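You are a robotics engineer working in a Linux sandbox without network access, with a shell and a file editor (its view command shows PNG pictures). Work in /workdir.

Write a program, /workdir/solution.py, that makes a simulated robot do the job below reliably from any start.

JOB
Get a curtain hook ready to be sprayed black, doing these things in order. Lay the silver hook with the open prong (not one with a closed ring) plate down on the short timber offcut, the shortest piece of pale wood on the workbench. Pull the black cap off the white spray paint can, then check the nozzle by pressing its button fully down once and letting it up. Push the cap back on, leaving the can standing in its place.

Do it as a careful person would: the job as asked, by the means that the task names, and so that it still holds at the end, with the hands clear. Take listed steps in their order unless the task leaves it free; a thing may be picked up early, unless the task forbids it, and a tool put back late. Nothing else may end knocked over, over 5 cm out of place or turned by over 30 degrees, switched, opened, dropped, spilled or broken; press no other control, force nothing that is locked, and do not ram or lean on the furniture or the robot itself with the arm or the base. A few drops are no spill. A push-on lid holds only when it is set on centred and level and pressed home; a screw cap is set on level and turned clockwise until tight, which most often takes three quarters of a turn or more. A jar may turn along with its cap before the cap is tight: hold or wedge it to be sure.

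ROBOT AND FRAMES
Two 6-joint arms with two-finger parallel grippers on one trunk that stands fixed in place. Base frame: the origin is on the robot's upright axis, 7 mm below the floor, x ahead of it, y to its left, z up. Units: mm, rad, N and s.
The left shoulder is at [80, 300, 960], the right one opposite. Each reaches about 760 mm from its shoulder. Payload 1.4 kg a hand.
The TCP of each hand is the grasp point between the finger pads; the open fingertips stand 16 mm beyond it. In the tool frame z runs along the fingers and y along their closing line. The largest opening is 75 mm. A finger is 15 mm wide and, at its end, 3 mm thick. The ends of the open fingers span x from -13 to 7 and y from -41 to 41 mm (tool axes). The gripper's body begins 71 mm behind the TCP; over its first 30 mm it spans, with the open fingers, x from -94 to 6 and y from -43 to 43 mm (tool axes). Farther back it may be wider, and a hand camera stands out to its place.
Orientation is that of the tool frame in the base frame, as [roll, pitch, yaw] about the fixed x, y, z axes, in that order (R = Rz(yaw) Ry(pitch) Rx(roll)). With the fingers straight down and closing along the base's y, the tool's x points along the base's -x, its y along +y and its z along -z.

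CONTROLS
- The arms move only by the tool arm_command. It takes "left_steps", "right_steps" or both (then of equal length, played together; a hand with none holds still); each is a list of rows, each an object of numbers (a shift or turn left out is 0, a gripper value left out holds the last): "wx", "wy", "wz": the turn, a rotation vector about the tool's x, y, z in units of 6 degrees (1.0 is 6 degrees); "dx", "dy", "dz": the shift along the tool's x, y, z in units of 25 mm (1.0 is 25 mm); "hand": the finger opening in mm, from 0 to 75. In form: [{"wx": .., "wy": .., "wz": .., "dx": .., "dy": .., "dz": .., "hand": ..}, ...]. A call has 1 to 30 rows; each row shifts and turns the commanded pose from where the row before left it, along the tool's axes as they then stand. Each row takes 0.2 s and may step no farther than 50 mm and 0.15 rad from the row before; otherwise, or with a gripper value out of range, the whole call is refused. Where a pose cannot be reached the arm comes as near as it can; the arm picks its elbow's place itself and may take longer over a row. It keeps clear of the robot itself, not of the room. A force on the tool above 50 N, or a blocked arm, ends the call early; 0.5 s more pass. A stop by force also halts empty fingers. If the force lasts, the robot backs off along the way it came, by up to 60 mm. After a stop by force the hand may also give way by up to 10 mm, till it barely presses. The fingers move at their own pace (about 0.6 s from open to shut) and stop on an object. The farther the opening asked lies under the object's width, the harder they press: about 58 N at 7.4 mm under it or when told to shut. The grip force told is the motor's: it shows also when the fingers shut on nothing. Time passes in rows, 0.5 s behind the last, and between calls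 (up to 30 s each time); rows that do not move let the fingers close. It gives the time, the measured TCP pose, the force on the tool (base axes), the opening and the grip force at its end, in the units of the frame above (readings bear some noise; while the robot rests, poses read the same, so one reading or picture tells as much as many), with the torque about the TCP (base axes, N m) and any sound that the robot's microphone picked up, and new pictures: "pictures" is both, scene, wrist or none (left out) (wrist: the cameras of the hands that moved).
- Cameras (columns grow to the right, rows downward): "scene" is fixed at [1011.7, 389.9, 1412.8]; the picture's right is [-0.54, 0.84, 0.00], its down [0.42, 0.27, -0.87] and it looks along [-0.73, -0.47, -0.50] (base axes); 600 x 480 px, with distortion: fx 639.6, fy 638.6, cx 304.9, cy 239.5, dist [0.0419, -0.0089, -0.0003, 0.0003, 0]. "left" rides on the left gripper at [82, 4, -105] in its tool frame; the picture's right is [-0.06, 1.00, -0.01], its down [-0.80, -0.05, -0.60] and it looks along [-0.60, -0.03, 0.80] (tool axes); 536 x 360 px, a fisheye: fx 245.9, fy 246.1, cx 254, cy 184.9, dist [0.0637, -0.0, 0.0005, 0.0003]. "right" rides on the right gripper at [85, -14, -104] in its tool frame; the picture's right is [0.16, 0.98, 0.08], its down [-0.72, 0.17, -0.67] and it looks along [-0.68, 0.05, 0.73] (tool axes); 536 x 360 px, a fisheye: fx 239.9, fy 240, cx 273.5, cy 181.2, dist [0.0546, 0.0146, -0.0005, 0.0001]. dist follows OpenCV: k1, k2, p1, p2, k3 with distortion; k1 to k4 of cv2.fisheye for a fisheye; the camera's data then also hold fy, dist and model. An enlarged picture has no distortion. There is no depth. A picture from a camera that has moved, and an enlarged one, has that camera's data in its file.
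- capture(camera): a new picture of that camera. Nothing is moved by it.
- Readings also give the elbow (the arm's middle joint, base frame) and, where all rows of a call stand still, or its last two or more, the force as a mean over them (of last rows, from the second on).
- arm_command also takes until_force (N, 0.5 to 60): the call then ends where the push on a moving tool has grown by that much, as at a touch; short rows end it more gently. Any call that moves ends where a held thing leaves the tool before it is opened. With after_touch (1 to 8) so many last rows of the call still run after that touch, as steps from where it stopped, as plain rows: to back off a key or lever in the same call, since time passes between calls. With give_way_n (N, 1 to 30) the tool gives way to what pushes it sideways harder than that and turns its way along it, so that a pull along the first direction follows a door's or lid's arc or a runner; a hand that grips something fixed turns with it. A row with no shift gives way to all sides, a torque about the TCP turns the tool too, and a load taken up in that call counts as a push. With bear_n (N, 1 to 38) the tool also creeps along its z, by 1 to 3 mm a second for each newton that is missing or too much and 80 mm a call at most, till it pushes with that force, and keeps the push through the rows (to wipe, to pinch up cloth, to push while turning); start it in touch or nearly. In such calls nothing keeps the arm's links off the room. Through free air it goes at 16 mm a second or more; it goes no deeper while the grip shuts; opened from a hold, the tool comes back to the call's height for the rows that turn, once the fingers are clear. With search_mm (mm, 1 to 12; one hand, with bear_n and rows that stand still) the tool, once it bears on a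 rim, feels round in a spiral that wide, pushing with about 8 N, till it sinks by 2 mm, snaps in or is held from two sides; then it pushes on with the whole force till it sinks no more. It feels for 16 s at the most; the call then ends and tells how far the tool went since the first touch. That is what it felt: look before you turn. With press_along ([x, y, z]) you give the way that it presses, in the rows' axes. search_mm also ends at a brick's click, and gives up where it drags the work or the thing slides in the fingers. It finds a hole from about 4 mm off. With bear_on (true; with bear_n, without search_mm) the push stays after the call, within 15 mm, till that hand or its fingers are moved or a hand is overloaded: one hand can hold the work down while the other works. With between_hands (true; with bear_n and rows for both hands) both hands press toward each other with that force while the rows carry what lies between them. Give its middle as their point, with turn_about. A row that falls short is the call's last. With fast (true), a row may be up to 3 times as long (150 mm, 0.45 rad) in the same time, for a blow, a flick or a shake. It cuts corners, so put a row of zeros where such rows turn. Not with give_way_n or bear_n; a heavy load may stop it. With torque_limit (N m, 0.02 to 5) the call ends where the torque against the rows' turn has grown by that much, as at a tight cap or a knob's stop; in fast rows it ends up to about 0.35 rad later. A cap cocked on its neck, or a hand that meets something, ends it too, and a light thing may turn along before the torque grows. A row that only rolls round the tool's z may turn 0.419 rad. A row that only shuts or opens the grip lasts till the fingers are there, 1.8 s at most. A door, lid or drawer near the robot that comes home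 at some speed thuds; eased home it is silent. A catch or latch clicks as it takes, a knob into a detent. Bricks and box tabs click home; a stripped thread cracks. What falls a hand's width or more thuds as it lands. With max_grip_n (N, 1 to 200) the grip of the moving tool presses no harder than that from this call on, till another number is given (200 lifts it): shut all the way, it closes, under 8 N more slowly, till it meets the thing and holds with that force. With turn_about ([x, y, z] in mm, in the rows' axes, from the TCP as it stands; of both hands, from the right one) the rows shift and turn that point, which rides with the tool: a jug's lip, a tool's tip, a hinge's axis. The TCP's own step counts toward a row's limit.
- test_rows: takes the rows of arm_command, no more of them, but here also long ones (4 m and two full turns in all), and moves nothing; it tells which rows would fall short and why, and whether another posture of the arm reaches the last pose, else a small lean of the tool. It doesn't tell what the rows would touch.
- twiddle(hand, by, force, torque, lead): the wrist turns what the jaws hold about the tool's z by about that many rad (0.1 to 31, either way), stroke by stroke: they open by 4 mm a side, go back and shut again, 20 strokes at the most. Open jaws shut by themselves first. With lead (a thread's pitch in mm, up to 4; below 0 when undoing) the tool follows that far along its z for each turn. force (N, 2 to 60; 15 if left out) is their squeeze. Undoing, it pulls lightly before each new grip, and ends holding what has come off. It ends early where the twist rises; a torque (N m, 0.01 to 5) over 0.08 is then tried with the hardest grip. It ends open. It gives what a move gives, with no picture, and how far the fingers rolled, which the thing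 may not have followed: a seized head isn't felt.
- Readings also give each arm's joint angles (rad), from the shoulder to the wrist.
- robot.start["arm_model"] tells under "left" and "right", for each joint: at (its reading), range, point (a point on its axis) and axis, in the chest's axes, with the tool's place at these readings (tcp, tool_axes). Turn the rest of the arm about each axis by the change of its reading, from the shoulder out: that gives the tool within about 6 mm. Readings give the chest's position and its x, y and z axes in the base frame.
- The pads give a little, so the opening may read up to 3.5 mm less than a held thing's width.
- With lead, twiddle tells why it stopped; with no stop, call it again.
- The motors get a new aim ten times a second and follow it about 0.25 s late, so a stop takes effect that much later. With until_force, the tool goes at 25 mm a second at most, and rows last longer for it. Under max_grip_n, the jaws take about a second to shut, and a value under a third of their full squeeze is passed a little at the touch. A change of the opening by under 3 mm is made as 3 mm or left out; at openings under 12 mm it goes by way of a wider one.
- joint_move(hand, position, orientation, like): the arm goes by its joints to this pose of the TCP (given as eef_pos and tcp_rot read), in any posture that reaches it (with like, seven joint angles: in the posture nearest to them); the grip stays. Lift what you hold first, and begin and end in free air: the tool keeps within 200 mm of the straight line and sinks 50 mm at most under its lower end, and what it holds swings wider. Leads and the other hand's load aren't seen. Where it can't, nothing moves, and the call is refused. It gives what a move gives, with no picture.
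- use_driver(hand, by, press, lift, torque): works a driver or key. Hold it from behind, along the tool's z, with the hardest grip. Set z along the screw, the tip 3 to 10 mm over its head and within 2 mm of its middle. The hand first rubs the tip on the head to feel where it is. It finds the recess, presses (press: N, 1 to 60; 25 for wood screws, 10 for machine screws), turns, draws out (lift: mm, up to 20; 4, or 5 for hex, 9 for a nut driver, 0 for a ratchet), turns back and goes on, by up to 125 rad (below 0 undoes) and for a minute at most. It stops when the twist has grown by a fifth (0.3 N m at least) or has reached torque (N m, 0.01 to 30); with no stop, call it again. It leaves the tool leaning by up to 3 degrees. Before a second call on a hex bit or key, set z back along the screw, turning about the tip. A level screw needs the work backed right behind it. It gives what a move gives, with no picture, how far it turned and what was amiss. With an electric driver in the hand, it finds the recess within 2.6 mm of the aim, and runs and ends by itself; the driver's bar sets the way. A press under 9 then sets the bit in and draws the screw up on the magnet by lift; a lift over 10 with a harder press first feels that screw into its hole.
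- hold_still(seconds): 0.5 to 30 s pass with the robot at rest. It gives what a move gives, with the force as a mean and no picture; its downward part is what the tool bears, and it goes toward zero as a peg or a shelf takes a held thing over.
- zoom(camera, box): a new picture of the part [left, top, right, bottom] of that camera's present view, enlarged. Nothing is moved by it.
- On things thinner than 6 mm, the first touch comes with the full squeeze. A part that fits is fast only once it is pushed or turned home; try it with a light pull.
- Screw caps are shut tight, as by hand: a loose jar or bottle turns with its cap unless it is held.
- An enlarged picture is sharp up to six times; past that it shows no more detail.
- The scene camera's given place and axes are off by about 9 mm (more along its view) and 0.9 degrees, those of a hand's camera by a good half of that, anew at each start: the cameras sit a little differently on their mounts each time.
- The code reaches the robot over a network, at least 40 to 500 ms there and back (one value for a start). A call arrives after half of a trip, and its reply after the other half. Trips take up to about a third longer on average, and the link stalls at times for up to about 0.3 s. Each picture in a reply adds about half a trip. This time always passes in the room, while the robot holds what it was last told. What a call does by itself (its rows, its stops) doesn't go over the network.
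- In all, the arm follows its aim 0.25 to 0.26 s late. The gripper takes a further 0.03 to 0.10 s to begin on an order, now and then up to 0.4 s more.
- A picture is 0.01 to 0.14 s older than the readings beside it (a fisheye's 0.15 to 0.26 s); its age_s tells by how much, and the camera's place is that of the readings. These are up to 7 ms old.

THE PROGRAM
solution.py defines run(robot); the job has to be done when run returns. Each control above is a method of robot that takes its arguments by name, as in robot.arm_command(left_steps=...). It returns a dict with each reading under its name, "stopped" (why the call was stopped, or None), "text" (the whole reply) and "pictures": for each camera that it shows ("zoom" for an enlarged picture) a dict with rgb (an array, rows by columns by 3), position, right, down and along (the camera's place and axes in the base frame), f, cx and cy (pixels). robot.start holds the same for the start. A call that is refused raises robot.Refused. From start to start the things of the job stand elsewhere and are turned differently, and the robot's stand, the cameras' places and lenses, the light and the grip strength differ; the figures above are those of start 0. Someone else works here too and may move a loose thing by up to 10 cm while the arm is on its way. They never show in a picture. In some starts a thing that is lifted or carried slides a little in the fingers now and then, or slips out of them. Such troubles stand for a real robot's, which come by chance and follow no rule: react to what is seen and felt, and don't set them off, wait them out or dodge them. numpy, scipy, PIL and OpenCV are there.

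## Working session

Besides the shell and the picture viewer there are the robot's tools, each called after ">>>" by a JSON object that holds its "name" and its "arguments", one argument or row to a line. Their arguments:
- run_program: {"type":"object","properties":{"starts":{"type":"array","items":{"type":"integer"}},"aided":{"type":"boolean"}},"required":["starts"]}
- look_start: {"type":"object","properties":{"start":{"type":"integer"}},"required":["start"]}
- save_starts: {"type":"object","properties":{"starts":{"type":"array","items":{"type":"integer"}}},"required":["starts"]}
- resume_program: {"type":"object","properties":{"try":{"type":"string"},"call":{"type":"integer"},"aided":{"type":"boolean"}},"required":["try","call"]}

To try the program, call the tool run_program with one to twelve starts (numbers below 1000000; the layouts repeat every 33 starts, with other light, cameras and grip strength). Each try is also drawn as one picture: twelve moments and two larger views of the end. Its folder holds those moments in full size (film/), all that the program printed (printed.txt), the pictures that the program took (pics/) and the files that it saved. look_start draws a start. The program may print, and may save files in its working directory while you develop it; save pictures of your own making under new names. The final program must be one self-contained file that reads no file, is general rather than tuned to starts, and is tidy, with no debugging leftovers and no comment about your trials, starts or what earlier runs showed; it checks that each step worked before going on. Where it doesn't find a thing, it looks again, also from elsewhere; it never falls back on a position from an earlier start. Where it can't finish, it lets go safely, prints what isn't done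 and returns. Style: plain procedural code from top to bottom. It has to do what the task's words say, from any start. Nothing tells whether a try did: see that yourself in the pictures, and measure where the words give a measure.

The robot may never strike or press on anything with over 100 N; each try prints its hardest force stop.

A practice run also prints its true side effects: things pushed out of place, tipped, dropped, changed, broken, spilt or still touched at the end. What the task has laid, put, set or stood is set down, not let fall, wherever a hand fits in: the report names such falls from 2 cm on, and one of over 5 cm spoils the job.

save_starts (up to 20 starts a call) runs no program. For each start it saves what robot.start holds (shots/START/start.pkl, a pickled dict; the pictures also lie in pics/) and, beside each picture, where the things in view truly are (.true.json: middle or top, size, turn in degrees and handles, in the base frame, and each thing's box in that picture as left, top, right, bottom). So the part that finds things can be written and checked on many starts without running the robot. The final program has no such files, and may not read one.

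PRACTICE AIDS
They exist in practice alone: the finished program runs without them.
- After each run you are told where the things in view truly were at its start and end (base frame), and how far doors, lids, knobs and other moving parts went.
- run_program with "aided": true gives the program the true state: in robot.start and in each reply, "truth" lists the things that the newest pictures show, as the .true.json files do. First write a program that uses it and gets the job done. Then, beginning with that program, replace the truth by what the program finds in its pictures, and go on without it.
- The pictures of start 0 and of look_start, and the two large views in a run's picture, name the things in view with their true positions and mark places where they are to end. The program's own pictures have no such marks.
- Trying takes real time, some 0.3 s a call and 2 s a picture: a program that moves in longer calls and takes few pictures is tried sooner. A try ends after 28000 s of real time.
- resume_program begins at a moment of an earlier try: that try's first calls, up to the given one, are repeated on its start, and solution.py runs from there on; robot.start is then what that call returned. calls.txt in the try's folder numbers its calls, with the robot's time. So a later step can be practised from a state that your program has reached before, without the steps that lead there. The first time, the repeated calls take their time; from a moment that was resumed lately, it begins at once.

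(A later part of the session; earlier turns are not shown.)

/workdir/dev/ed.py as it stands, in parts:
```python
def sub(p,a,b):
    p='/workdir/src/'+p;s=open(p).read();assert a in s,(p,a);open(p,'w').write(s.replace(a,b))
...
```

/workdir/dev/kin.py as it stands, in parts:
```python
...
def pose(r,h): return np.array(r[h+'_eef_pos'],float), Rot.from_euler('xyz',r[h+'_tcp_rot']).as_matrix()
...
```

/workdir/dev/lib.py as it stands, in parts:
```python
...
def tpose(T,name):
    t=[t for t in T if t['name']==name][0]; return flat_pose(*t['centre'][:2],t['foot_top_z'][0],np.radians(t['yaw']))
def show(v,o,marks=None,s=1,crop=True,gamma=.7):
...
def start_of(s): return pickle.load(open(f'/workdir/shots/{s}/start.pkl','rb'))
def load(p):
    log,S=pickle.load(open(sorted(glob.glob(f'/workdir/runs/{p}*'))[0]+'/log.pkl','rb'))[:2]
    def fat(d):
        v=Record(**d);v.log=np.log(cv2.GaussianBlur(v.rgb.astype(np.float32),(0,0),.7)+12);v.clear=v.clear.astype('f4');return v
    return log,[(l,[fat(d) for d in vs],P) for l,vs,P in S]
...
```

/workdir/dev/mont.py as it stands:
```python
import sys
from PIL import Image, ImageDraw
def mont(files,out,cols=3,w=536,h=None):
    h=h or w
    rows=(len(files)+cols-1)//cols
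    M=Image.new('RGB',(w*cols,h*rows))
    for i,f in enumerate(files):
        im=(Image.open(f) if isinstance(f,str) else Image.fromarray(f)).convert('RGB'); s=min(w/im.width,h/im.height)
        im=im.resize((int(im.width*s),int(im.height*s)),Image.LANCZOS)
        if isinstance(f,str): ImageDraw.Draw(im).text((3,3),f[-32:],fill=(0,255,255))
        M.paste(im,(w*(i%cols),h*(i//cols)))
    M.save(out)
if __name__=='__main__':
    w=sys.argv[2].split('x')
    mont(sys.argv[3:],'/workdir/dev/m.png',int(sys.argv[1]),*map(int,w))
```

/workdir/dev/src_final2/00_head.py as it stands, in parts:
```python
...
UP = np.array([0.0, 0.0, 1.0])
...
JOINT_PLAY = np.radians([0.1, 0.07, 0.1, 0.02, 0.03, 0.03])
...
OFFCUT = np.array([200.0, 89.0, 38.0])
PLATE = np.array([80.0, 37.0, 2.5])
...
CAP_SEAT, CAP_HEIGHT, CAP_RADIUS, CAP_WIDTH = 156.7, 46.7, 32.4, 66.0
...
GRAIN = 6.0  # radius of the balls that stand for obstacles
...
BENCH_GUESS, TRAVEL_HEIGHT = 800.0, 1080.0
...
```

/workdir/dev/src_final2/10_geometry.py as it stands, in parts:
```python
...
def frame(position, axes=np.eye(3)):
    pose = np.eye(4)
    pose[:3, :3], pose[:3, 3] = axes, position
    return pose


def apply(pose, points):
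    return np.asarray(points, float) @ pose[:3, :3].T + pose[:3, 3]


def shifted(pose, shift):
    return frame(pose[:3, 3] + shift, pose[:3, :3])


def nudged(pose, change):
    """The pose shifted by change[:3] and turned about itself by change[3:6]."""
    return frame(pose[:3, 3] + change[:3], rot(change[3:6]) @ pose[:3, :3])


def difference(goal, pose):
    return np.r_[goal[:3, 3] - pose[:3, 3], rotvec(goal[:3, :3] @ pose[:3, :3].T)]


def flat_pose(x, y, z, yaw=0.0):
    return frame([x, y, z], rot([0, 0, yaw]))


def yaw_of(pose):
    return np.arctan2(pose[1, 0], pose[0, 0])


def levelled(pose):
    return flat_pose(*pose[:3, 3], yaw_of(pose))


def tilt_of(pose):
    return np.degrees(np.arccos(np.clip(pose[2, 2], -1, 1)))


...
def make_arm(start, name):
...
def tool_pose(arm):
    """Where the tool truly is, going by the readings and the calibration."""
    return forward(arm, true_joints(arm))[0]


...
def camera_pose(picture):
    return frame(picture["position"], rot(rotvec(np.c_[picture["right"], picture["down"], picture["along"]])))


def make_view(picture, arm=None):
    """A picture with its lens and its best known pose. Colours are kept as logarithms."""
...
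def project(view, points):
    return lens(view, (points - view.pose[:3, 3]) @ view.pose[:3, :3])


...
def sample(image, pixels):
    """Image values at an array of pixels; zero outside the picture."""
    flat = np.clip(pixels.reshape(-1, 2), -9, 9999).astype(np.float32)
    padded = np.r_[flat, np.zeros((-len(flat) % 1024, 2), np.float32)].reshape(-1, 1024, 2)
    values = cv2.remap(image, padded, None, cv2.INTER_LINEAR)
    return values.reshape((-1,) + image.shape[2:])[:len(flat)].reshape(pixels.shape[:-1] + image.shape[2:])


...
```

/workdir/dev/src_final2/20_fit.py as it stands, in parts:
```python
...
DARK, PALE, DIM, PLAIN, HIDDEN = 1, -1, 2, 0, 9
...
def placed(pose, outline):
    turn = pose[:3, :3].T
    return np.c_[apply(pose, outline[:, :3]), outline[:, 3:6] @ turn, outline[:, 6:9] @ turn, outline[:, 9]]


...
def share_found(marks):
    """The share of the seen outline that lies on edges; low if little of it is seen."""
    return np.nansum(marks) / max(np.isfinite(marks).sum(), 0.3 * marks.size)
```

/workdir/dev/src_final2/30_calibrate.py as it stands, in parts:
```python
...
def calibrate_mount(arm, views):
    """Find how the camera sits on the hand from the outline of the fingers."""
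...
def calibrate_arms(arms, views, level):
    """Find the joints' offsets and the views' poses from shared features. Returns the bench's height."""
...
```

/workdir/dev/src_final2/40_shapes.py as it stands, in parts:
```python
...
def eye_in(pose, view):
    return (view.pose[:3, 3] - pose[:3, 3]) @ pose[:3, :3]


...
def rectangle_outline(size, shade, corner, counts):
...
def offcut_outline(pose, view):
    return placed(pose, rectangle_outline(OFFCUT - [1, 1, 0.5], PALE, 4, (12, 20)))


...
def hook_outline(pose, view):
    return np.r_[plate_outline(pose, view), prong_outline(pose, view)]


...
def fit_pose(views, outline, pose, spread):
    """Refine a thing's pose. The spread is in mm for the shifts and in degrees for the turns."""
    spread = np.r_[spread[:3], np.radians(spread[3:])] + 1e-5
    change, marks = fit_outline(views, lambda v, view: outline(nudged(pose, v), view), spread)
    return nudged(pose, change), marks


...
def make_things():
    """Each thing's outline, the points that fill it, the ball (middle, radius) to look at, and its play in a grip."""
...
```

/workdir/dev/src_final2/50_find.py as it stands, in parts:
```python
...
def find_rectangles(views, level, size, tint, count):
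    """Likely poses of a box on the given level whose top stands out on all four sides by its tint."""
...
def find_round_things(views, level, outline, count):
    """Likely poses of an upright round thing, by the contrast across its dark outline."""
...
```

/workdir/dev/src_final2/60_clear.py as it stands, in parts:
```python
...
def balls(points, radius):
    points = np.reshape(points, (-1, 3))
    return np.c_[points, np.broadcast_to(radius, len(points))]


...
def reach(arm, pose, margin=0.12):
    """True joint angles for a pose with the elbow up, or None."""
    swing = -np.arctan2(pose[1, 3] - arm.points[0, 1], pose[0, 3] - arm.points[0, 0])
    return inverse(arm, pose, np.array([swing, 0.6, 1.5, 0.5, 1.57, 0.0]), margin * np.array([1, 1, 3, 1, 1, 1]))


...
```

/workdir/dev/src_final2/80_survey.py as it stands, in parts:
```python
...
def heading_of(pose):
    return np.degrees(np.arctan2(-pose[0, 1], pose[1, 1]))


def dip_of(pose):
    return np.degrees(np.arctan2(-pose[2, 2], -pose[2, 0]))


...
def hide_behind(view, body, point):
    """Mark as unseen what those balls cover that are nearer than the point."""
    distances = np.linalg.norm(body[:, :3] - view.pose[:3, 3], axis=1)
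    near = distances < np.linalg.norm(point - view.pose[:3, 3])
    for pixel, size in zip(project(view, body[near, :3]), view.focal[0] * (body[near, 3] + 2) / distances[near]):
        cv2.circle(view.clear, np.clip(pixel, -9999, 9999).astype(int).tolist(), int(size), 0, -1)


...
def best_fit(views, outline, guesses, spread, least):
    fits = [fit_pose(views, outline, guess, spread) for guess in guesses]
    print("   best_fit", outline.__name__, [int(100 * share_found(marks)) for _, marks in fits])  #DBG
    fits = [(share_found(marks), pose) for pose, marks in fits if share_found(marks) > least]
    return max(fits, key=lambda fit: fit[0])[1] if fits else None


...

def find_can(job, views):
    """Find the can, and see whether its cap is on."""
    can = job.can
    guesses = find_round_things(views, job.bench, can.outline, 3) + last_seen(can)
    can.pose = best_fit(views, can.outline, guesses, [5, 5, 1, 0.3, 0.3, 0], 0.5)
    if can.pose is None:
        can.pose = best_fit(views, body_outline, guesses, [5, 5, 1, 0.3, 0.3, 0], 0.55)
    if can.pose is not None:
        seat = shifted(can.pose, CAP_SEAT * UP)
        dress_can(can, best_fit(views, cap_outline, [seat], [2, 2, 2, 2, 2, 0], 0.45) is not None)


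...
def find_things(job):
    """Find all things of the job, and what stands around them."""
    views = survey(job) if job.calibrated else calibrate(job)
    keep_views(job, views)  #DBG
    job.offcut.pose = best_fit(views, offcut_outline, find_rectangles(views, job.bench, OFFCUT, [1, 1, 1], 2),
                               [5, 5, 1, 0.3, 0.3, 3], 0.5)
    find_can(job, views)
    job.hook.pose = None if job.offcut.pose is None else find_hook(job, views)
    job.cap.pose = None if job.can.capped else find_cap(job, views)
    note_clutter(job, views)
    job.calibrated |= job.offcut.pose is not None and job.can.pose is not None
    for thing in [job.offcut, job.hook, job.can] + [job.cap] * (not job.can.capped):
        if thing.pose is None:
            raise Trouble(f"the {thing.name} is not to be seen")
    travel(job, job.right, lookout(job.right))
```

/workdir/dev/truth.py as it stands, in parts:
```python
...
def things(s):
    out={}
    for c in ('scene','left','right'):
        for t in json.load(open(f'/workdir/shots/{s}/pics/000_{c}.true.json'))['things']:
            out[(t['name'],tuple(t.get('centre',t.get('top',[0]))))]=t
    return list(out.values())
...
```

View /workdir/dev/m.png

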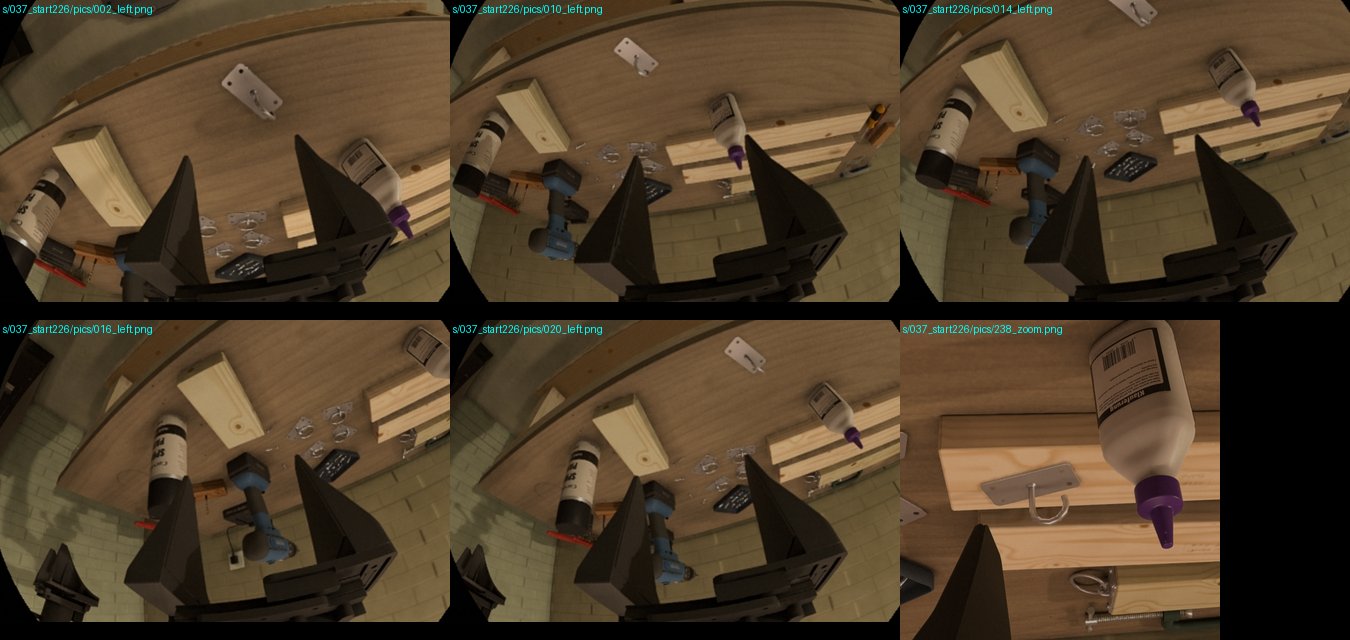

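>>> {"name": "save_starts", "arguments": {
  "starts": [200,201,202,203,204,205,206,207,208,209,210,211,212,213,215,216,217,218]
}}

```text
shots/200: start.pkl, pics/000_scene.true.json, pics/000_right.true.json, pics/000_left.true.json
shots/201: start.pkl, pics/000_scene.true.json, pics/000_right.true.json, pics/000_left.true.json
shots/202: start.pkl, pics/000_scene.true.json, pics/000_right.true.json, pics/000_left.true.json
shots/203: start.pkl, pics/000_scene.true.json, pics/000_right.true.json, pics/000_left.true.json
shots/204: start.pkl, pics/000_scene.true.json, pics/000_right.true.json, pics/000_left.true.json
shots/205: start.pkl, pics/000_scene.true.json, pics/000_right.true.json, pics/000_left.true.json
shots/206: start.pkl, pics/000_scene.true.json, pics/000_right.true.json, pics/000_left.true.json
shots/207: start.pkl, pics/000_scene.true.json, pics/000_right.true.json, pics/000_left.true.json
shots/208: start.pkl, pics/000_scene.true.json, pics/000_right.true.json, pics/000_left.true.json
shots/209: start.pkl, pics/000_scene.true.json, pics/000_right.true.json, pics/000_left.true.json
shots/210: start.pkl, pics/000_scene.true.json, pics/000_right.true.json, pics/000_left.true.json
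shots/211: start.pkl, pics/000_scene.true.json, pics/000_right.true.json, pics/000_left.true.json
shots/212: start.pkl, pics/000_scene.true.json, pics/000_right.true.json, pics/000_left.true.json
shots/213: start.pkl, pics/000_scene.true.json, pics/000_right.true.json, pics/000_left.true.json
shots/215: start.pkl, pics/000_scene.true.json, pics/000_right.true.json, pics/000_left.true.json
shots/216: start.pkl, pics/000_scene.true.json, pics/000_right.true.json, pics/000_left.true.json
shots/217: start.pkl, pics/000_scene.true.json, pics/000_right.true.json, pics/000_left.true.json
shots/218: start.pkl, pics/000_scene.true.json, pics/000_right.true.json, pics/000_left.true.json
```

>>> {"name": "save_starts", "arguments": {
  "starts": [219,220,221,222,223,224,225,226,227,228,229,230,231,232,238,240,247]
}}

```text
shots/219: start.pkl, pics/000_scene.true.json, pics/000_right.true.json, pics/000_left.true.json
shots/220: start.pkl, pics/000_scene.true.json, pics/000_right.true.json, pics/000_left.true.json
shots/221: start.pkl, pics/000_scene.true.json, pics/000_right.true.json, pics/000_left.true.json
shots/222: start.pkl, pics/000_scene.true.json, pics/000_right.true.json, pics/000_left.true.json
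shots/223: start.pkl, pics/000_scene.true.json, pics/000_right.true.json, pics/000_left.true.json
shots/224: start.pkl, pics/000_scene.true.json, pics/000_right.true.json, pics/000_left.true.json
shots/225: start.pkl, pics/000_scene.true.json, pics/000_right.true.json, pics/000_left.true.json
shots/226: start.pkl, pics/000_scene.true.json, pics/000_right.true.json, pics/000_left.true.json
shots/227: start.pkl, pics/000_scene.true.json, pics/000_right.true.json, pics/000_left.true.json
shots/228: start.pkl, pics/000_scene.true.json, pics/000_right.true.json, pics/000_left.true.json
shots/229: start.pkl, pics/000_scene.true.json, pics/000_right.true.json, pics/000_left.true.json
shots/230: start.pkl, pics/000_scene.true.json, pics/000_right.true.json, pics/000_left.true.json
shots/231: start.pkl, pics/000_scene.true.json, pics/000_right.true.json, pics/000_left.true.json
shots/232: start.pkl, pics/000_scene.true.json, pics/000_right.true.json, pics/000_left.true.json
shots/238: start.pkl, pics/000_scene.true.json, pics/000_right.true.json, pics/000_left.true.json
shots/240: start.pkl, pics/000_scene.true.json, pics/000_right.true.json, pics/000_left.true.json
shots/247: start.pkl, pics/000_scene.true.json, pics/000_right.true.json, pics/000_left.true.json
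```

```bash
cd /workdir; cat runs/037_start226/pics/010_left.json; echo; cat runs/037_start226/pics/011_zoom.json; echo; cat dev/truth.py; df -h /workdir | tail -1
```

```text
{"position": [236.2, 398.0, 1149.8], "right": [0.0454, 0.9917, 0.1201], "down": [0.549, -0.1253, 0.8265], "along": [0.8347, 0.0284, -0.5501], "f": 249.1, "cx": 283.6, "cy": 177.1, "fy": 249.2, "dist": [0.0661, -0.0039, -0.002, -0.0001], "model": "fisheye", "age_s": 0.192}
{"position": [236.2, 398.1, 1149.8], "right": [0.0454, 0.9917, 0.1201], "down": [0.549, -0.1253, 0.8264], "along": [0.8346, 0.0284, -0.5502], "f": 457.2, "cx": 265.5, "cy": 226.2, "age_s": 0.209}
import json,glob,pickle,numpy as np
def things(s):
    out={}
    for c in ('scene','left','right'):
        for t in json.load(open(f'/workdir/shots/{s}/pics/000_{c}.true.json'))['things']:
            out[(t['name'],tuple(t.get('centre',t.get('top',[0]))))]=t
    return list(out.values())
if __name__=='__main__':
  for s in range(40):
    T=things(s)
    d=pickle.load(open(f'/workdir/shots/{s}/start.pkl','rb'))
    print('==',s,d['pictures']['scene']['position'],d['pictures']['scene']['along'],d['pictures']['scene']['f'],d['left_eef_pos'],d['right_eef_pos'])
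    for t in T:
        if t['name'] in('open hook','timber offcut','spray paint can','spray can cap'):
            print('   ',t['name'],t['centre'],t['size'],t['yaw'],t['tilt'],t['foot_top_z'])
    print('    others:',[(t['name'],[int(v) for v in t['centre'][:2]]) for t in T if t['name'] not in('open hook','timber offcut','spray paint can','spray can cap','hook ring')])
/dev/vda        252G   11G   71G  14% /
```

```bash
cd /workdir/dev; mkdir -p sv; cat > t62.py <<'E'
exec(open('/workdir/dev/lib.py').read())
import io,contextlib
from PIL import Image
def pic(f):
    d=json.load(open(f[:-4]+'.json'));d['rgb']=np.array(Image.open(f).convert('RGB'));return d
def rebuild(d):
    s=int(d.split('start')[1]);st=start_of(s)
    A={h:make_arm(st,h) for h in('left','right')};given={h:A[h].mount for h in A}
    F=sorted(glob.glob(d+'/pics/*.png'))[3:];V=[];Z=[];arm=None;nz=0
    for f in F:
        p=pic(f);k=f.split('_')[-1][:-4]
        if k in A:
            arm=A[k];q=reach(arm,camera_pose(p)@np.linalg.inv(given[k]),-.1)
            arm.play=np.clip(arm.play+arm.joints-q,-JOINT_PLAY,JOINT_PLAY);arm.joints=q
            V.append(make_view(p,arm))
            if len(Z)==4: break
        else: Z.append(make_view(p,arm))
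    for a in A.values(): calibrate_mount(a,[v for v in Z+V if v.arm is a])
    b=calibrate_arms(list(A.values()),V,BENCH_GUESS)
    def slim(v):
        e=dict(vars(v));e.pop('log');e['clear']=e['clear'].astype('u1');e['arm']=Record(**{k:x for k,x in vars(v.arm).items() if k not in('lens','held')});return e
    pickle.dump(([slim(v) for v in V],b),open(f'sv/{s}.pkl','wb'))
    return s,len(V),b
if __name__=='__main__':
  for d in sorted(glob.glob('/workdir/runs/03[357]_*'))[int(sys.argv[1])::2]:
    with contextlib.redirect_stdout(io.StringIO()): r=rebuild(d)
    print(*r,flush=True)
E
export OMP_NUM_THREADS=1; (python3 t62.py 0 > o0.txt 2>&1 &  python3 t62.py 1 > o1.txt 2>&1; wait); cat o0.txt o1.txt | cut -c1-14 | tr '\n' ';'
```

```text
200 10 797.560;202 10 804.355;204 10 790.879;206 10 795.092;208 10 793.412;210 10 794.898;212 10 800.188;215 10 791.956;217 10 802.723;219 10 787.489;221 10 801.584;223 10 796.883;225 10 795.785;227 10 799.572;229 10 808.876;231 10 802.997;238 10 805.553;247 10 789.515;201 10 793.717;203 10 807.180;205 10 805.941;207 10 799.365;209 10 801.623;211 10 803.610;213 10 806.054;216 10 807.837;218 10 799.375;220 10 797.424;222 10 800.473;224 10 797.644;226 10 797.736;228 10 796.271;230 10 787.620;232 10 787.472;240 10 799.193;
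```

```bash
cd /workdir/dev; cat > t63.py <<'E'
exec(open('/workdir/dev/lib.py').read())
import io,contextlib
def fat(d):
    v=Record(**d);v.log=np.log(cv2.GaussianBlur(v.rgb.astype(np.float32),(0,0),.7)+12);v.clear=v.clear.astype('f4');return v
def getsv(f):
    V,b=pickle.load(open(f,'rb'));return [fat(d) for d in V],b
def sides(views,pose,low):
    rows=placed(pose,rectangle_outline(OFFCUT,PALE,10,(10,10)));C=[]
    for v in views:
        facing=((v.pose[:3,3]-rows[:,:3])*rows[:,6:9]).sum(1)<0
        px=project(v,np.array([rows[:,:3]+12*rows[:,6:9],rows[:,:3]-14*rows[:,6:9]-low*np.outer(facing,OFFCUT[2]*UP)]))
        l=sample(v.log,px).mean(-1);C.append(np.where(sample(v.clear,px).min(0)>.99,l[0]-l[1],np.nan))
    return np.ma.median(np.ma.masked_invalid(np.transpose(C).reshape(4,-1)),1).filled(0)
if __name__=='__main__':
  for f in sorted(glob.glob('sv/*.pkl'))[int(sys.argv[1])::2]:
    s=int(f[3:-4]);V,b=getsv(f);T=tpose(things(s),'timber offcut');o='%d '%s
    with contextlib.redirect_stdout(io.StringIO()) as t: G=find_rectangles(V,b,OFFCUT,[1,1,1],4)
    o+=t.getvalue().strip()[5:]
    for g in G:
        P,m=fit_pose(V,offcut_outline,g,[5,5,1,.3,.3,3])
        o+=' |%s %2.0f %3.0f %3.0f'%('*' if np.linalg.norm((P-T)[:2,3])<30 else ' ',100*share_found(m),100*sides(V,P,0).min(),100*sides(V,P,1).min())
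    print(o,flush=True)
E
export OMP_NUM_THREADS=1; (python3 t63.py 0 > o0.txt 2>&1 &  python3 t63.py 1 > o1.txt 2>&1; wait); cat o0.txt o1.txt | sort
```

```text
200 [161.  51.  41.  41.] |* 98  43  57 |  18   2   6 |  21  -3  -3 |  12  -1  -1
201 [141.  49.  46.  46.] |* 94  46  53 |  25   1   1 |  24   7   8 |  12   2   2
202 [121.  70.  59.  55.] |* 99  29  44 |  18  -3  -3 |  19   4   5 |  14   1  -3
203 [183.  55.  47.  44.] |* 94  56  63 |  16   3   3 |  10  -3 -16 |   7   1   1
204 [214.  52.  44.  43.] |* 89  61  61 |  14   2   0 |  25   5   5 |  30   3   2
205 [153.  75.  59.  43.] |* 99  45  56 |  19  -1  -8 |  31   1  -4 |   7  -0  -0
206 [176.  74.  61.  49.] |* 100  51  51 |  24  -0   0 |  18  -2 -15 |  17   4   5
207 [152.  82.  71.  59.] |* 99  47  47 |  18   6  -1 |  66  -1  -4 |  23   1   1
208 [167.  93.  66.  52.] |* 87  52  52 |  29   2   2 |  25   9  10 |  22   5  -9
209 [169.  82.  45.  44.] |* 91  59  59 |  67   0  -3 |  19   2  -3 |  25   4   0
210 [158.  64.  63.  53.] |* 97  42  59 |  17  -1 -11 |   9  -1  -1 |  29   0   0
211 [167.  62.  50.  46.] |* 100  50  50 |  18   1   4 |  24   4  -3 |  13   2  -1
212 [164.  59.  48.  42.] |* 100  44  48 |  15   7  -3 |  18   4  -6 |  22   2   2
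213 [154.  47.  46.  44.] |* 93  43  49 |  14   4   4 |  10   2   0 |  20   3  -1
215 [146. 132.  55.  54.] |* 87  41  50 |  71   0  -3 |  22   1   6 |  19   6  -7
216 [143.  51.  47.  47.] |* 83  36  43 |  28   0   0 |  14   2  -6 |  20   1   1
217 [157.  62.  57.  51.] |* 93  46  46 |  17   2   2 |  19   1  -0 |  17  -6  -9
218 [166. 100.  66.  63.] |* 82  39  52 |  30   3  -1 |  30  -1  -6 |  25   3   3
219 [157.  56.  41.  39.] |* 99  46  48 |  16   1 -15 |  25  -1  -1 |  30   6   5
220 [158.  51.  45.  42.] |* 88  48  52 |  12   3   9 |  10   2  -2 |  21   1  -3
221 [136.  41.  39.  38.] |* 77  29  53 |  17   1  -9 |  15   1   2 |  26  -0 -26
222 [166.  59.  49.  42.] |* 77  49  49 |  26   8   8 |  11   2   1 |  21  -6  -6
223 [164.  63.  58.  51.] |* 82  30  52 |  18   1   1 |  27  -0  -4 |  13   5 -18
224 [174.  52.  46.  44.] |* 100  52  52 |  24  -3  -3 |  20   5  -2 |  25   2   6
225 [143.  53.  48.  47.] |* 100  41  51 |  20   1  -5 |  29   3   3 |  17   3  -6
226 [144.  53.  47.  42.] |* 82  39  48 |  84   1   1 |  23   3   3 |  21   1  -3
227 [124.  52.  44.  38.] |* 83  40  44 |  11   3   3 |  22   1  -4 |  17  -2  -1
228 [174.  77.  53.  42.] |* 99  53  53 |  24   0   6 |  19   0   0 |  23   1   1
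229 [145.  48.  44.  44.] |* 95  43  48 |  12   3   4 |  19  -1  -7 |   7  -2  -2
230 [145.  45.  41.  39.] |* 83  39  48 |  17  -3  -3 |  27   6   3 |  19   3   3
231 [147.  51.  42.  41.] |* 95  43  52 |  10  -0 -29 |  25   5   5 |  13   4   1
232 [170.  55.  54.  45.] |* 100  50  53 |  17  -1  -1 |  15   0   3 |  14   0  -2
238 [145.  85.  46.  43.] |* 100  41  50 |  28   1 -14 |  20   2   2 |  23   3   2
240 [144.  98.  75.  61.] |* 98  46  46 |  67  -0  -4 |  19   6   1 |  20   0  -1
247 [163.  53.  52.  43.] |* 86  29  56 |  17   1   2 |  24   1   1 |  16   0  -2
```

```bash
cd /workdir/dev; cat > e2.py <<'E'
from ed import *
sub('80_survey.py','''def find_can(job, views):''','''def side_contrasts(views, offcut):
    """For each of the offcut's four sides, how much paler its top is than what is seen just beyond that side."""
    rows, contrasts = placed(offcut, rectangle_outline(OFFCUT, PALE, 10, (10, 10))), []
    edge, inward = rows[:, :3], rows[:, 6:9]
    for view in views:
        near = ((view.pose[:3, 3] - edge) * inward).sum(1) < 0
        pixels = project(view, np.array([edge + 12 * inward, edge - 14 * inward - np.outer(near, OFFCUT[2] * UP)]))
        inner, outer = sample(view.log, pixels).mean(-1)
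        contrasts.append(np.where(sample(view.clear, pixels).min(0) > 0.99, inner - outer, np.nan))
    return np.ma.median(np.ma.masked_invalid(np.transpose(contrasts).reshape(4, -1)), 1).filled(0)


def find_offcut(job, views):
    """The pale board that ends on all four sides where the offcut would, as the end of a longer one does not."""
    for guess in find_rectangles(views, job.bench, OFFCUT, [1, 1, 1], 4):
        pose = best_fit(views, offcut_outline, [guess], [5, 5, 1, 0.3, 0.3, 3], 0.5)
        if pose is not None and side_contrasts(views, pose).min() > 0.22:
            return pose
    return None


def find_can(job, views):''')
sub('80_survey.py','''    job.offcut.pose = best_fit(views, offcut_outline, find_rectangles(views, job.bench, OFFCUT, [1, 1, 1], 2),
                               [5, 5, 1, 0.3, 0.3, 3], 0.5)
''','''    job.offcut.pose = find_offcut(job, views)
''')
E
python3 e2.py; cat > t64.py <<'E'
exec(open('/workdir/dev/t63.py').read().split("if __name__")[0])
for f in sorted(glob.glob('sv/*.pkl'))[int(sys.argv[1])::2]:
    s=int(f[3:-4]);V,b=getsv(f);TT=things(s);T=tpose(TT,'spray paint can');H=tpose(TT,'open hook');o='%d '%s
    with contextlib.redirect_stdout(io.StringIO()) as t: P=find_offcut(Record(bench=b),V)
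    o+='off %2.0f '%np.linalg.norm((P-tpose(TT,'timber offcut'))[:2,3])
    with contextlib.redirect_stdout(io.StringIO()) as t: G=find_round_things(V,b,capped_can_outline,3)
    o+=t.getvalue().strip()[6:]
    for g in G:
        P,m=fit_pose(V,capped_can_outline,g,[5,5,1,.3,.3,0]);ok=np.linalg.norm((P-T)[:2,3])<30
        o+=' |%s %2.0f'%('*' if ok else ' ',100*share_found(m))
        if ok: o+=' cap %2.0f'%(100*share_found(fit_pose(V,cap_outline,shifted(P,CAP_SEAT*UP),[2,2,2,2,2,0])[1]))
    with contextlib.redirect_stdout(io.StringIO()) as t: G=find_rectangles(V,b,PLATE,[-1,0,1],12)
    o+=' hook rank %s'%[i for i,g in enumerate(G) if np.linalg.norm((g-H)[:2,3])<25]+t.getvalue().strip()[4:]
    print(o,flush=True)
E
export OMP_NUM_THREADS=1; (python3 t64.py 0 > o0.txt 2>&1 &  python3 t64.py 1 > o1.txt 2>&1; wait); cat o0.txt o1.txt | sort
```

```text
200 off 14 [49. 15. 14.] |* 75 cap 88 |  16 |  18 hook rank [1] [20. 18. 15. 13. 13. 10. 10. 10.  9.  7.  7.  7.]
201 off  9 [53. 18. 18.] |* 66 cap 82 |  22 |  21 hook rank [0] [18. 14. 13. 12. 10.  9.  8.  8.  7.  7.  6.  6.]
202 off  7 [53. 20. 19.] |* 80 cap 89 |  25 |  20 hook rank [0] [21. 18. 16. 16. 14. 13. 13. 12. 11. 10. 10.  9.]
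203 off 16 [50. 16. 13.] |* 70 cap 83 |  22 |  23 hook rank [0] [20. 15. 14. 13. 10. 10. 10.  8.  6.  6.  6.  5.]
204 off  4 [57. 22. 14.] |* 78 cap 95 |  22 |  27 hook rank [0] [17. 17. 16. 16. 15. 14. 11. 10.  7.  7.  7.  6.]
205 off  7 [52. 17. 15.] |* 72 cap 82 |  24 |  18 hook rank [0] [20. 17. 15. 12. 12. 12. 12. 12. 11. 10.  8.  7.]
206 off  6 [56. 21. 21.] |* 79 cap 90 |  21 |  23 hook rank [0] [23. 16. 15. 15. 14. 13. 12. 10.  8.  7.  6.  6.]
207 off  5 [55. 22. 21.] |* 75 cap 85 |  23 |  21 hook rank [1] [23. 22. 19. 17. 16. 16. 15. 13. 11.  9.  9.  7.]
208 off  4 [54. 23. 16.] |* 76 cap 91 |  23 |  21 hook rank [0] [21. 17. 15. 14. 13. 12. 11. 11. 10. 10. 10.  9.]
209 off  4 [54. 18. 18.] |* 78 cap 92 |  24 |  22 hook rank [0] [25. 17. 15. 14. 14. 14. 13.  9.  8.  8.  7.  6.]
210 off  8 [53. 15. 15.] |* 74 cap 90 |  19 |  21 hook rank [0] [18. 17. 14. 13. 12.  9.  9.  8.  7.  7.  7.  6.]
211 off 15 [55. 20. 19.] |* 78 cap 85 |  20 |  21 hook rank [0] [25. 17. 15. 14. 13. 13. 12. 11. 11. 10. 10.  9.]
212 off  5 [54. 21. 14.] |* 66 cap 70 |  21 |  21 hook rank [1] [16. 15. 15. 14. 14. 12. 12. 12.  8.  7.  6.  6.]
213 off  2 [57. 19. 19.] |* 81 cap 93 |  23 |  20 hook rank [0] [25. 16. 16. 15. 15. 13. 10. 10.  8.  7.  6.  6.]
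215 off 12 [52. 22. 12.] |* 78 cap 95 |  24 |  26 hook rank [1] [23. 23. 22. 21. 20. 18. 16. 13. 12. 12. 10.  8.]
216 off 15 [56. 16. 16.] |* 79 cap 88 |  21 |  19 hook rank [0] [15. 13. 13. 13. 11. 10. 10.  9.  8.  8.  7.  7.]
217 off  5 [48. 17. 15.] |* 71 cap 87 |  22 |  25 hook rank [0] [14. 13. 12. 11. 10.  8.  8.  7.  7.  7.  7.  6.]
218 off 14 [54. 20. 17.] |* 75 cap 86 |  19 |  20 hook rank [0] [29. 28. 22. 19. 16. 14. 11. 11. 10.  9.  9.  9.]
219 off 17 [57. 17. 17.] |* 80 cap 94 |  22 |  21 hook rank [0] [22. 18. 15. 15. 15. 13. 10. 10.  8.  7.  7.  6.]
220 off  7 [57. 16. 15.] |* 81 cap 94 |  19 |  18 hook rank [0] [24. 18. 17. 16. 15. 14. 13. 10.  8.  8.  7.  7.]
221 off  5 [55. 16. 16.] |* 78 cap 90 |  21 |  19 hook rank [0] [20. 18. 17. 12. 11.  9.  9.  9.  9.  8.  7.  7.]
222 off 16 [59. 16. 13.] |* 74 cap 86 |  20 |  19 hook rank [0] [28. 18. 14. 12. 11. 11. 10.  9.  7.  7.  7.  7.]
223 off  8 [51. 20. 16.] |* 77 cap 89 |  20 |  19 hook rank [0] [25. 21. 21. 18. 17. 15. 12. 11.  9.  8.  8.  8.]
224 off  1 [54. 18. 12.] |* 78 cap 93 |  23 |  23 hook rank [0] [20. 12. 12. 11. 11. 10.  9.  9.  8.  8.  7.  7.]
225 off 14 [57. 19. 14.] |* 70 cap 83 |  22 |  22 hook rank [0] [21. 14. 12. 12. 11.  9.  9.  9.  8.  8.  7.  7.]
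226 off 11 [62. 19. 14.] |* 82 cap 93 |  22 |  19 hook rank [0] [23. 19. 16. 16. 16. 15. 12. 10.  8.  6.  6.  5.]
227 off 13 [55. 18. 17.] |* 71 cap 85 |  19 |  19 hook rank [0] [20. 14. 12. 11. 11. 10.  9.  9.  8.  8.  8.  7.]
228 off 10 [52. 21. 21.] |* 81 cap 92 |  24 |  24 hook rank [0] [21. 19. 19. 15. 14. 12. 11. 11. 11. 10.  9.  9.]
229 off 10 [54. 15. 11.] |* 83 cap 94 |  22 |  20 hook rank [0] [18. 13. 13. 13.  8.  8.  7.  7.  7.  7.  7.  7.]
230 off  6 [58. 19. 18.] |* 77 cap 91 |  18 |  20 hook rank [0] [20. 15. 13. 11. 11. 10. 10.  8.  8.  6.  6.  6.]
231 off  7 [56. 17. 15.] |* 72 cap 82 |  18 |  17 hook rank [0] [22. 14. 13. 13.  8.  8.  7.  7.  7.  6.  6.  6.]
232 off 11 [60. 20. 12.] |* 73 cap 85 |  20 |  22 hook rank [2] [21. 12. 12. 12. 11.  9.  9.  9.  8.  7.  7.  5.]
238 off  6 [50. 18. 15.] |* 83 cap 93 |  26 |  27 hook rank [0] [24. 19. 19. 14. 14. 12. 11. 10.  8.  8.  7.  7.]
240 off  6 [55. 18. 13.] |* 80 cap 90 |  20 |  27 hook rank [1] [22. 22. 18. 15. 14. 14. 13. 12. 10.  9.  9.  8.]
247 off 20 [46. 23. 19.] |* 68 cap 88 |  21 |  19 hook rank [0] [24. 18. 17. 17. 14. 13. 13. 12. 10.  7.  7.  6.]
```

```bash
cd /workdir/dev; cat > t65.py <<'E'
exec(open('/workdir/dev/t63.py').read().split("if __name__")[0])
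from PIL import Image
def pic(f):
    d=json.load(open(f[:-4]+'.json'));d['rgb']=np.array(Image.open(f).convert('RGB'));return d
V,b=getsv('sv/212.pkl');st=start_of(212);arm=make_arm(st,'left');given=arm.mount
arm.mount,arm.offset=V[0].arm.mount,V[0].arm.offset
def view(n,gap):
    p=pic(f'/workdir/runs/035_start212/pics/{n:03d}_zoom.png');arm.joints=reach(arm,camera_pose(p)@np.linalg.inv(given),-.1);arm.gap=gap;return make_view(p,arm)
v=view(59,60);H=tpose(things(212),'open hook');H,m=fit_pose([v],hook_outline,H,[5,5,3,.5,.5,3]);print(H[:3,3],share_found(m),heading_of(tool_pose(arm)),dip_of(tool_pose(arm)))
hold=np.linalg.inv(tool_pose(arm))@H;print(np.linalg.inv(hold)[:3,3]);ims=[show(v,hook_outline(H,v),m)]
for n in (64,68):
    v=view(n,34);G=tool_pose(arm)@hold;best=None
    print('tool',heading_of(tool_pose(arm)),dip_of(tool_pose(arm)),'expected tilt',tilt_of(G))
    for sc in (1,3,5,4,6):
        P,m=fit_pose([v],hook_outline,G,sc*np.array([2,2,2,3,3,3]));print(n,sc,'%.2f'%share_found(m),'tilt %.0f'%tilt_of(P),np.degrees(difference(P,G)[3:]),(np.linalg.inv(P)@tool_pose(arm))[:3,3])
        if best is None or (share_found(best[1])<.7 and share_found(m)>share_found(best[1])+.12): best=(P,m)
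    P,m=best;hold=np.linalg.inv(tool_pose(arm))@P;ims.append(show(v,hook_outline(P,v),m))
mont(ims,'m.png',3,400)
E
python3 t65.py; cat > t66.py <<'E'
exec(open('/workdir/dev/lib.py').read())
import io,contextlib
for r in ('032_start106','032_start90','032_start82','029_start58','029_start62'):
    log,S=pickle.load(open(f'/workdir/runs/{r}/log.pkl','rb'))[:2];T=[t for l in log for t in l[2].get('truth',[]) if t['name']=='timber offcut'][0];o=r
    for l,vs,b in S:
        if l!='survey': continue
        V=[]
        for d in vs:
            v=Record(**d);v.log=np.log(cv2.GaussianBlur(v.rgb.astype(np.float32),(0,0),.7)+12);v.clear=v.clear.astype('f4');V.append(v)
        with contextlib.redirect_stdout(io.StringIO()): P=find_offcut(Record(bench=b),V)
        o+=' None' if P is None else ' (%.0f %.2f)'%(np.linalg.norm(P[:2,3]-T['centre'][:2]),side_contrasts(V,P).min())
    print(o,flush=True)
E
python3 t66.py
```

```text
[559.87 148.84 800.73] 0.8548387096774194 34.52773235559216 69.85958453497402
[14.64 -0.49 28.57]
tool 34.16570961601672 70.50558145716911 expected tilt 0.7697095617327057
64 1 0.45 tilt 7 [ 6.68  2.35 -0.53] [15.15 -3.43 29.42]
64 3 0.80 tilt 9 [ 8.19  4.26 -0.08] [16.12  0.   31.32]
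64 5 0.80 tilt 9 [ 8.2   4.25 -0.08] [16.13  0.01 31.33]
64 4 0.80 tilt 9 [ 8.2   4.25 -0.08] [16.13  0.01 31.33]
64 6 0.80 tilt 9 [ 8.2   4.26 -0.08] [16.13  0.01 31.33]
tool -63.916891294944634 71.31625841897704 expected tilt 0.4738922014180849
68 1 0.66 tilt 1 [ 0.12  0.35 -0.63] [16.02  0.7  31.43]
68 3 0.67 tilt 1 [ 0.1   0.35 -0.7 ] [16.01  0.74 31.45]
68 5 0.66 tilt 1 [ 0.12  0.36 -0.63] [16.01  0.74 31.45]
68 4 0.69 tilt 1 [ 0.15  0.42 -0.65] [16.    0.82 31.51]
68 6 0.69 tilt 1 [ 0.11  0.38 -0.68] [16.01  0.77 31.48]
032_start106 (6 0.51) (6 0.52) (6 0.52) (6 0.52) (6 0.53) (6 0.52)
032_start90 (16 0.54) (16 0.52) (16 0.53) (16 0.51)
032_start82 (22 0.54) (21 0.54) (21 0.53) (21 0.54) (21 0.52) (21 0.53)
029_start58 (6 0.53) (6 0.52) (6 0.52) (5 0.51) (6 0.51)
029_start62 (9 0.49) (8 0.52) (8 0.39) (8 0.46) (8 0.48)
```

View /workdir/dev/m.png

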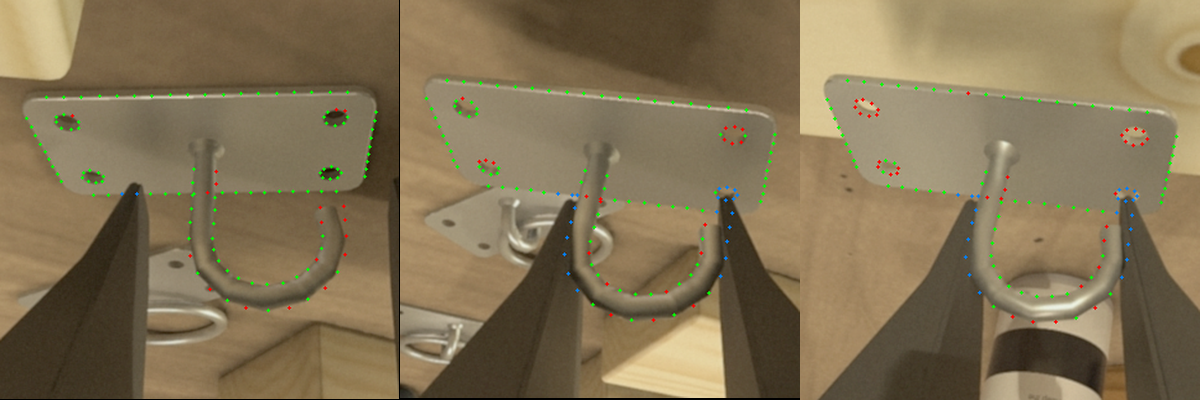

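```bash
cd /workdir/dev; cat > t67.py <<'E'
exec(open('/workdir/dev/t65.py').read().split("v=view(59")[0])
with contextlib.redirect_stdout(io.StringIO()): O=find_offcut(Record(bench=b),V)
print('survey',O[:3,3]);v=view(69,34);ims=[show(v,offcut_outline(O,v),crop=False)]
P,m=fit_pose([v],offcut_outline,O,[6,6,3,.5,.5,2]);print(P[:3,3],share_found(m));ims.append(show(v,offcut_outline(P,v),m,crop=False))
th=make_things();v2=view(68,34);H=flat_pose(*O[:2,3],0,yaw_of(O));
T=tool_pose(arm);best=max((fit_pose([v2],hook_outline,flat_pose(*T[:3,3],yaw_of(O)+k)@frame([-16,0,-31]),[3,3,3,3,3,3]) for k in (0,np.pi)),key=lambda f:share_found(f[1]));H=best[0];print('hook',H[:3,3],share_found(best[1]))
hide_behind(v,balls(apply(H,th['hook'].points),GRAIN),apply(O,38*UP))
for sc in (1,3):
    P,m=fit_pose([v],offcut_outline,O,sc*np.array([6,6,3,.5,.5,2]));print(P[:3,3],share_found(m));ims.append(show(v,offcut_outline(P,v),m,crop=False))
v=view(78,60);P,m=fit_pose([v],hook_outline,flat_pose(*O[:2,3],O[2,3]+38,yaw_of(H)),[10,10,4,1,1,4]);print('laid',P[:3,3],share_found(m))
mont(ims,'m.png',4,340)
E
python3 t67.py
```

```text
survey [442.9   25.21 798.61]
[446.    21.04 801.27] 0.75
hook [440.61  26.05 880.56] 0.6730769230769231
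[439.73  34.27 801.05] 0.7254901960784313
[440.08  33.91 800.86] 0.7254901960784313
laid [442.86  35.32 838.41] 0.7222222222222222
```

View /workdir/dev/m.png

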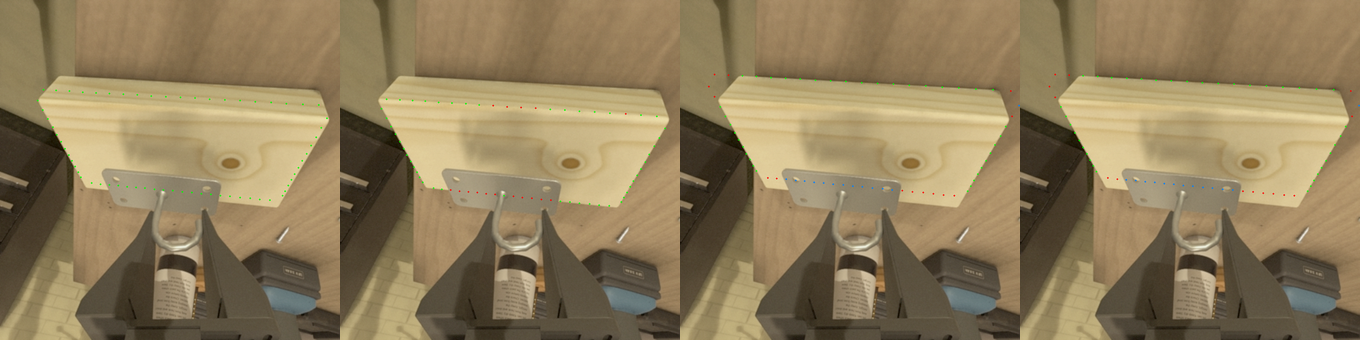

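```bash
cd /workdir/dev; cat > e3.py <<'E'
from ed import *
sub('40_shapes.py','''    return placed(pose, rectangle_outline(OFFCUT - [1, 1, 0.5], PALE, 4, (12, 20)))
''','''    """The edges of its top, and the feet of the sides that face the eye."""
    top = rectangle_outline(OFFCUT - [1, 1, 0.5], PALE, 4, (12, 20))
    foot = rectangle_outline(OFFCUT * [1, 1, 0.02], PLAIN, 4, (12, 20))
    foot[((eye_in(pose, view) - foot[:, :3]) * foot[:, 6:9]).sum(1) > 0, 9] = HIDDEN
    return placed(pose, np.r_[top, foot])
''')
E
python3 e3.py; cat > t68.py <<'E'
exec(open('/workdir/dev/t63.py').read().split("if __name__")[0])
def old(pose,view): return placed(pose, rectangle_outline(OFFCUT - [1, 1, 0.5], PALE, 4, (12, 20)))
if sys.argv[1]=='0':
  for f in sorted(glob.glob('sv/*.pkl')):
    s=int(f[3:-4]);V,b=getsv(f)
    with contextlib.redirect_stdout(io.StringIO()) as t: P=find_offcut(Record(bench=b),V)
    print(s,'%.0f'%np.linalg.norm((P-tpose(things(s),'timber offcut'))[:2,3]),t.getvalue().split()[-1],'%.2f;'%side_contrasts(V,P).min(),end=' ',flush=True)
else:
  rng=np.random.default_rng(0);R=[]
  for d in sorted(glob.glob('/workdir/runs/0[23][01468]_*')):
    if d.split('/')[-1]<'026' or not os.path.exists(d+'/log.pkl'): continue
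    S=pickle.load(open(d+'/log.pkl','rb'))[1]
    for l,vs,P in S:
        if l!='offcut': continue
        v=fat(vs[0]);P,m=fit_pose([v],offcut_outline,P,[6,6,3,.5,.5,2]);e=[]
        for k in range(5):
            G=nudged(levelled(P),rng.normal(size=6)*[7,7,3,0,0,.03])
            e.append([np.linalg.norm((fit_pose([v],o,G,[6,6,3,.5,.5,2])[0]-P)[:3,3]) for o in(old,offcut_outline)])
        R.append([share_found(m),*np.max(e,0)])
  R=np.array(R);print('\n',len(R),'shares',np.sort(R[:,0])[:6],'worst old',np.sort(R[:,1])[-8:],'new',np.sort(R[:,2])[-8:])
E
export OMP_NUM_THREADS=1; (python3 t68.py 0 > o0.txt 2>&1 &  python3 t68.py 1 > o1.txt 2>&1; wait); cat o0.txt o1.txt; python3 t67.py
```

```text
200 14 [91] 0.56; 201 9 [79] 0.53; 202 7 [89] 0.44; 203 17 [80] 0.63; 204 4 [76] 0.61; 205 7 [86] 0.56; 206 5 [88] 0.51; 207 4 [83] 0.47; 208 4 [82] 0.52; 209 4 [84] 0.59; 210 8 [82] 0.59; 211 14 [97] 0.50; 212 5 [82] 0.48; 213 2 [85] 0.49; 215 12 [71] 0.50; 216 15 [80] 0.44; 217 5 [89] 0.46; 218 14 [79] 0.53; 219 17 [95] 0.48; 220 7 [79] 0.52; 221 5 [74] 0.52; 222 15 [69] 0.50; 223 9 [76] 0.53; 224 1 [87] 0.52; 225 14 [85] 0.51; 226 11 [77] 0.50; 227 12 [75] 0.44; 228 10 [88] 0.54; 229 10 [90] 0.47; 230 5 [81] 0.48; 231 7 [82] 0.52; 232 11 [97] 0.53; 238 6 [86] 0.51; 240 5 [86] 0.46; 247 21 [73] 0.56; 
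 68 shares [0.52 0.62 0.65 0.66 0.66 0.67] worst old [ 6.97  7.06  8.71  9.16 12.17 14.48 16.31 18.82] new [ 4.41  6.51  6.97  8.9   9.39 16.31 16.57 17.65]
survey [442.96  25.1  798.72]
[447.07  19.3  800.69] 0.6190476190476191
hook [440.61  26.05 880.57] 0.6730769230769231
[447.06  19.3  800.71] 0.7083333333333334
[448.01  18.69 800.4 ] 0.7916666666666666
laid [442.85  35.36 838.44] 0.7063492063492064
```

```bash
cd /workdir/dev; cat > t69.py <<'E'
exec(open('/workdir/dev/t63.py').read().split("if __name__")[0])
def old(pose,view): return placed(pose, rectangle_outline(OFFCUT - [1, 1, 0.5], PALE, 4, (12, 20)))
def sil(pose,view):
    rows = rectangle_outline(OFFCUT - [1, 1, 0.5], PALE, 4, (12, 20))
    rows[((eye_in(pose, view) - rows[:, :3]) * rows[:, 6:9]).sum(1) < 0, 2] = 0.5
    return placed(pose, rows)
if not os.path.exists('offs.pkl'):
  D=[]
  for d in sorted(glob.glob('/workdir/runs/0[23][01468]_*')):
    if d.split('/')[-1]<'026' or not os.path.exists(d+'/log.pkl'): continue
    S=pickle.load(open(d+'/log.pkl','rb'))[1]
    D+=[(d[-12:],vs[0],P,S[i+1][2] if S[i+1][0]=='hook' else None) for i,(l,vs,P) in enumerate(S[:-1]) if l=='offcut']
  pickle.dump(D,open('offs.pkl','wb'))
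D=pickle.load(open('offs.pkl','rb'));rng=np.random.default_rng(0);R=[];ims=[];OO=(old,offcut_outline,sil)
for n,d,P,H in D:
    v=fat(d);P,m=fit_pose([v],sil,P,[6,6,3,.5,.5,2]);e=[];sh=[];dz=[]
    for k in range(5):
        G=nudged(levelled(P),rng.normal(size=6)*[7,7,3,0,0,.03]);F=[fit_pose([v],o,G,[6,6,3,.5,.5,2]) for o in OO]
        e.append([np.linalg.norm((f[0]-P)[:3,3]) for f in F]);sh.append([share_found(f[1]) for f in F]);dz.append([np.nan if H is None else H[2,3]-f[0][2,3]-38 for f in F])
    R.append([np.max(e,0),np.min(sh,0),np.median(dz,0)])
    if np.max(e,0)[2]>5 or np.min(sh,0)[2]<.75: ims.append(show(v,sil(P,v),m,crop=False))
R=np.array(R)
for k,o in enumerate(OO): print(o.__name__,'worst',np.sort(R[:,0,k])[-7:],'shares',np.sort(R[:,1,k])[:6],'dz',np.nanpercentile(R[:,2,k],[0,5,50,95,100]))
if ims: mont(ims[:8],'m.png',4,340)
E
python3 t69.py
```

```text
old worst [11.76 12.78 14.85 16.96 17.57 17.99 26.78] shares [0.55 0.58 0.59 0.71 0.73 0.75] dz [-3.55 -2.76 -0.74  2.26  3.14]
offcut_outline worst [ 6.04  6.91  6.97  9.23  9.42 14.76 16.59] shares [0.52 0.58 0.61 0.61 0.62 0.64] dz [-2.77 -2.35 -0.5   4.65  6.29]
sil worst [10.45 11.48 13.39 14.14 14.92 29.99 30.47] shares [0.52 0.55 0.66 0.71 0.73 0.81] dz [-2.75 -2.26 -0.04  4.23  6.26]
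```

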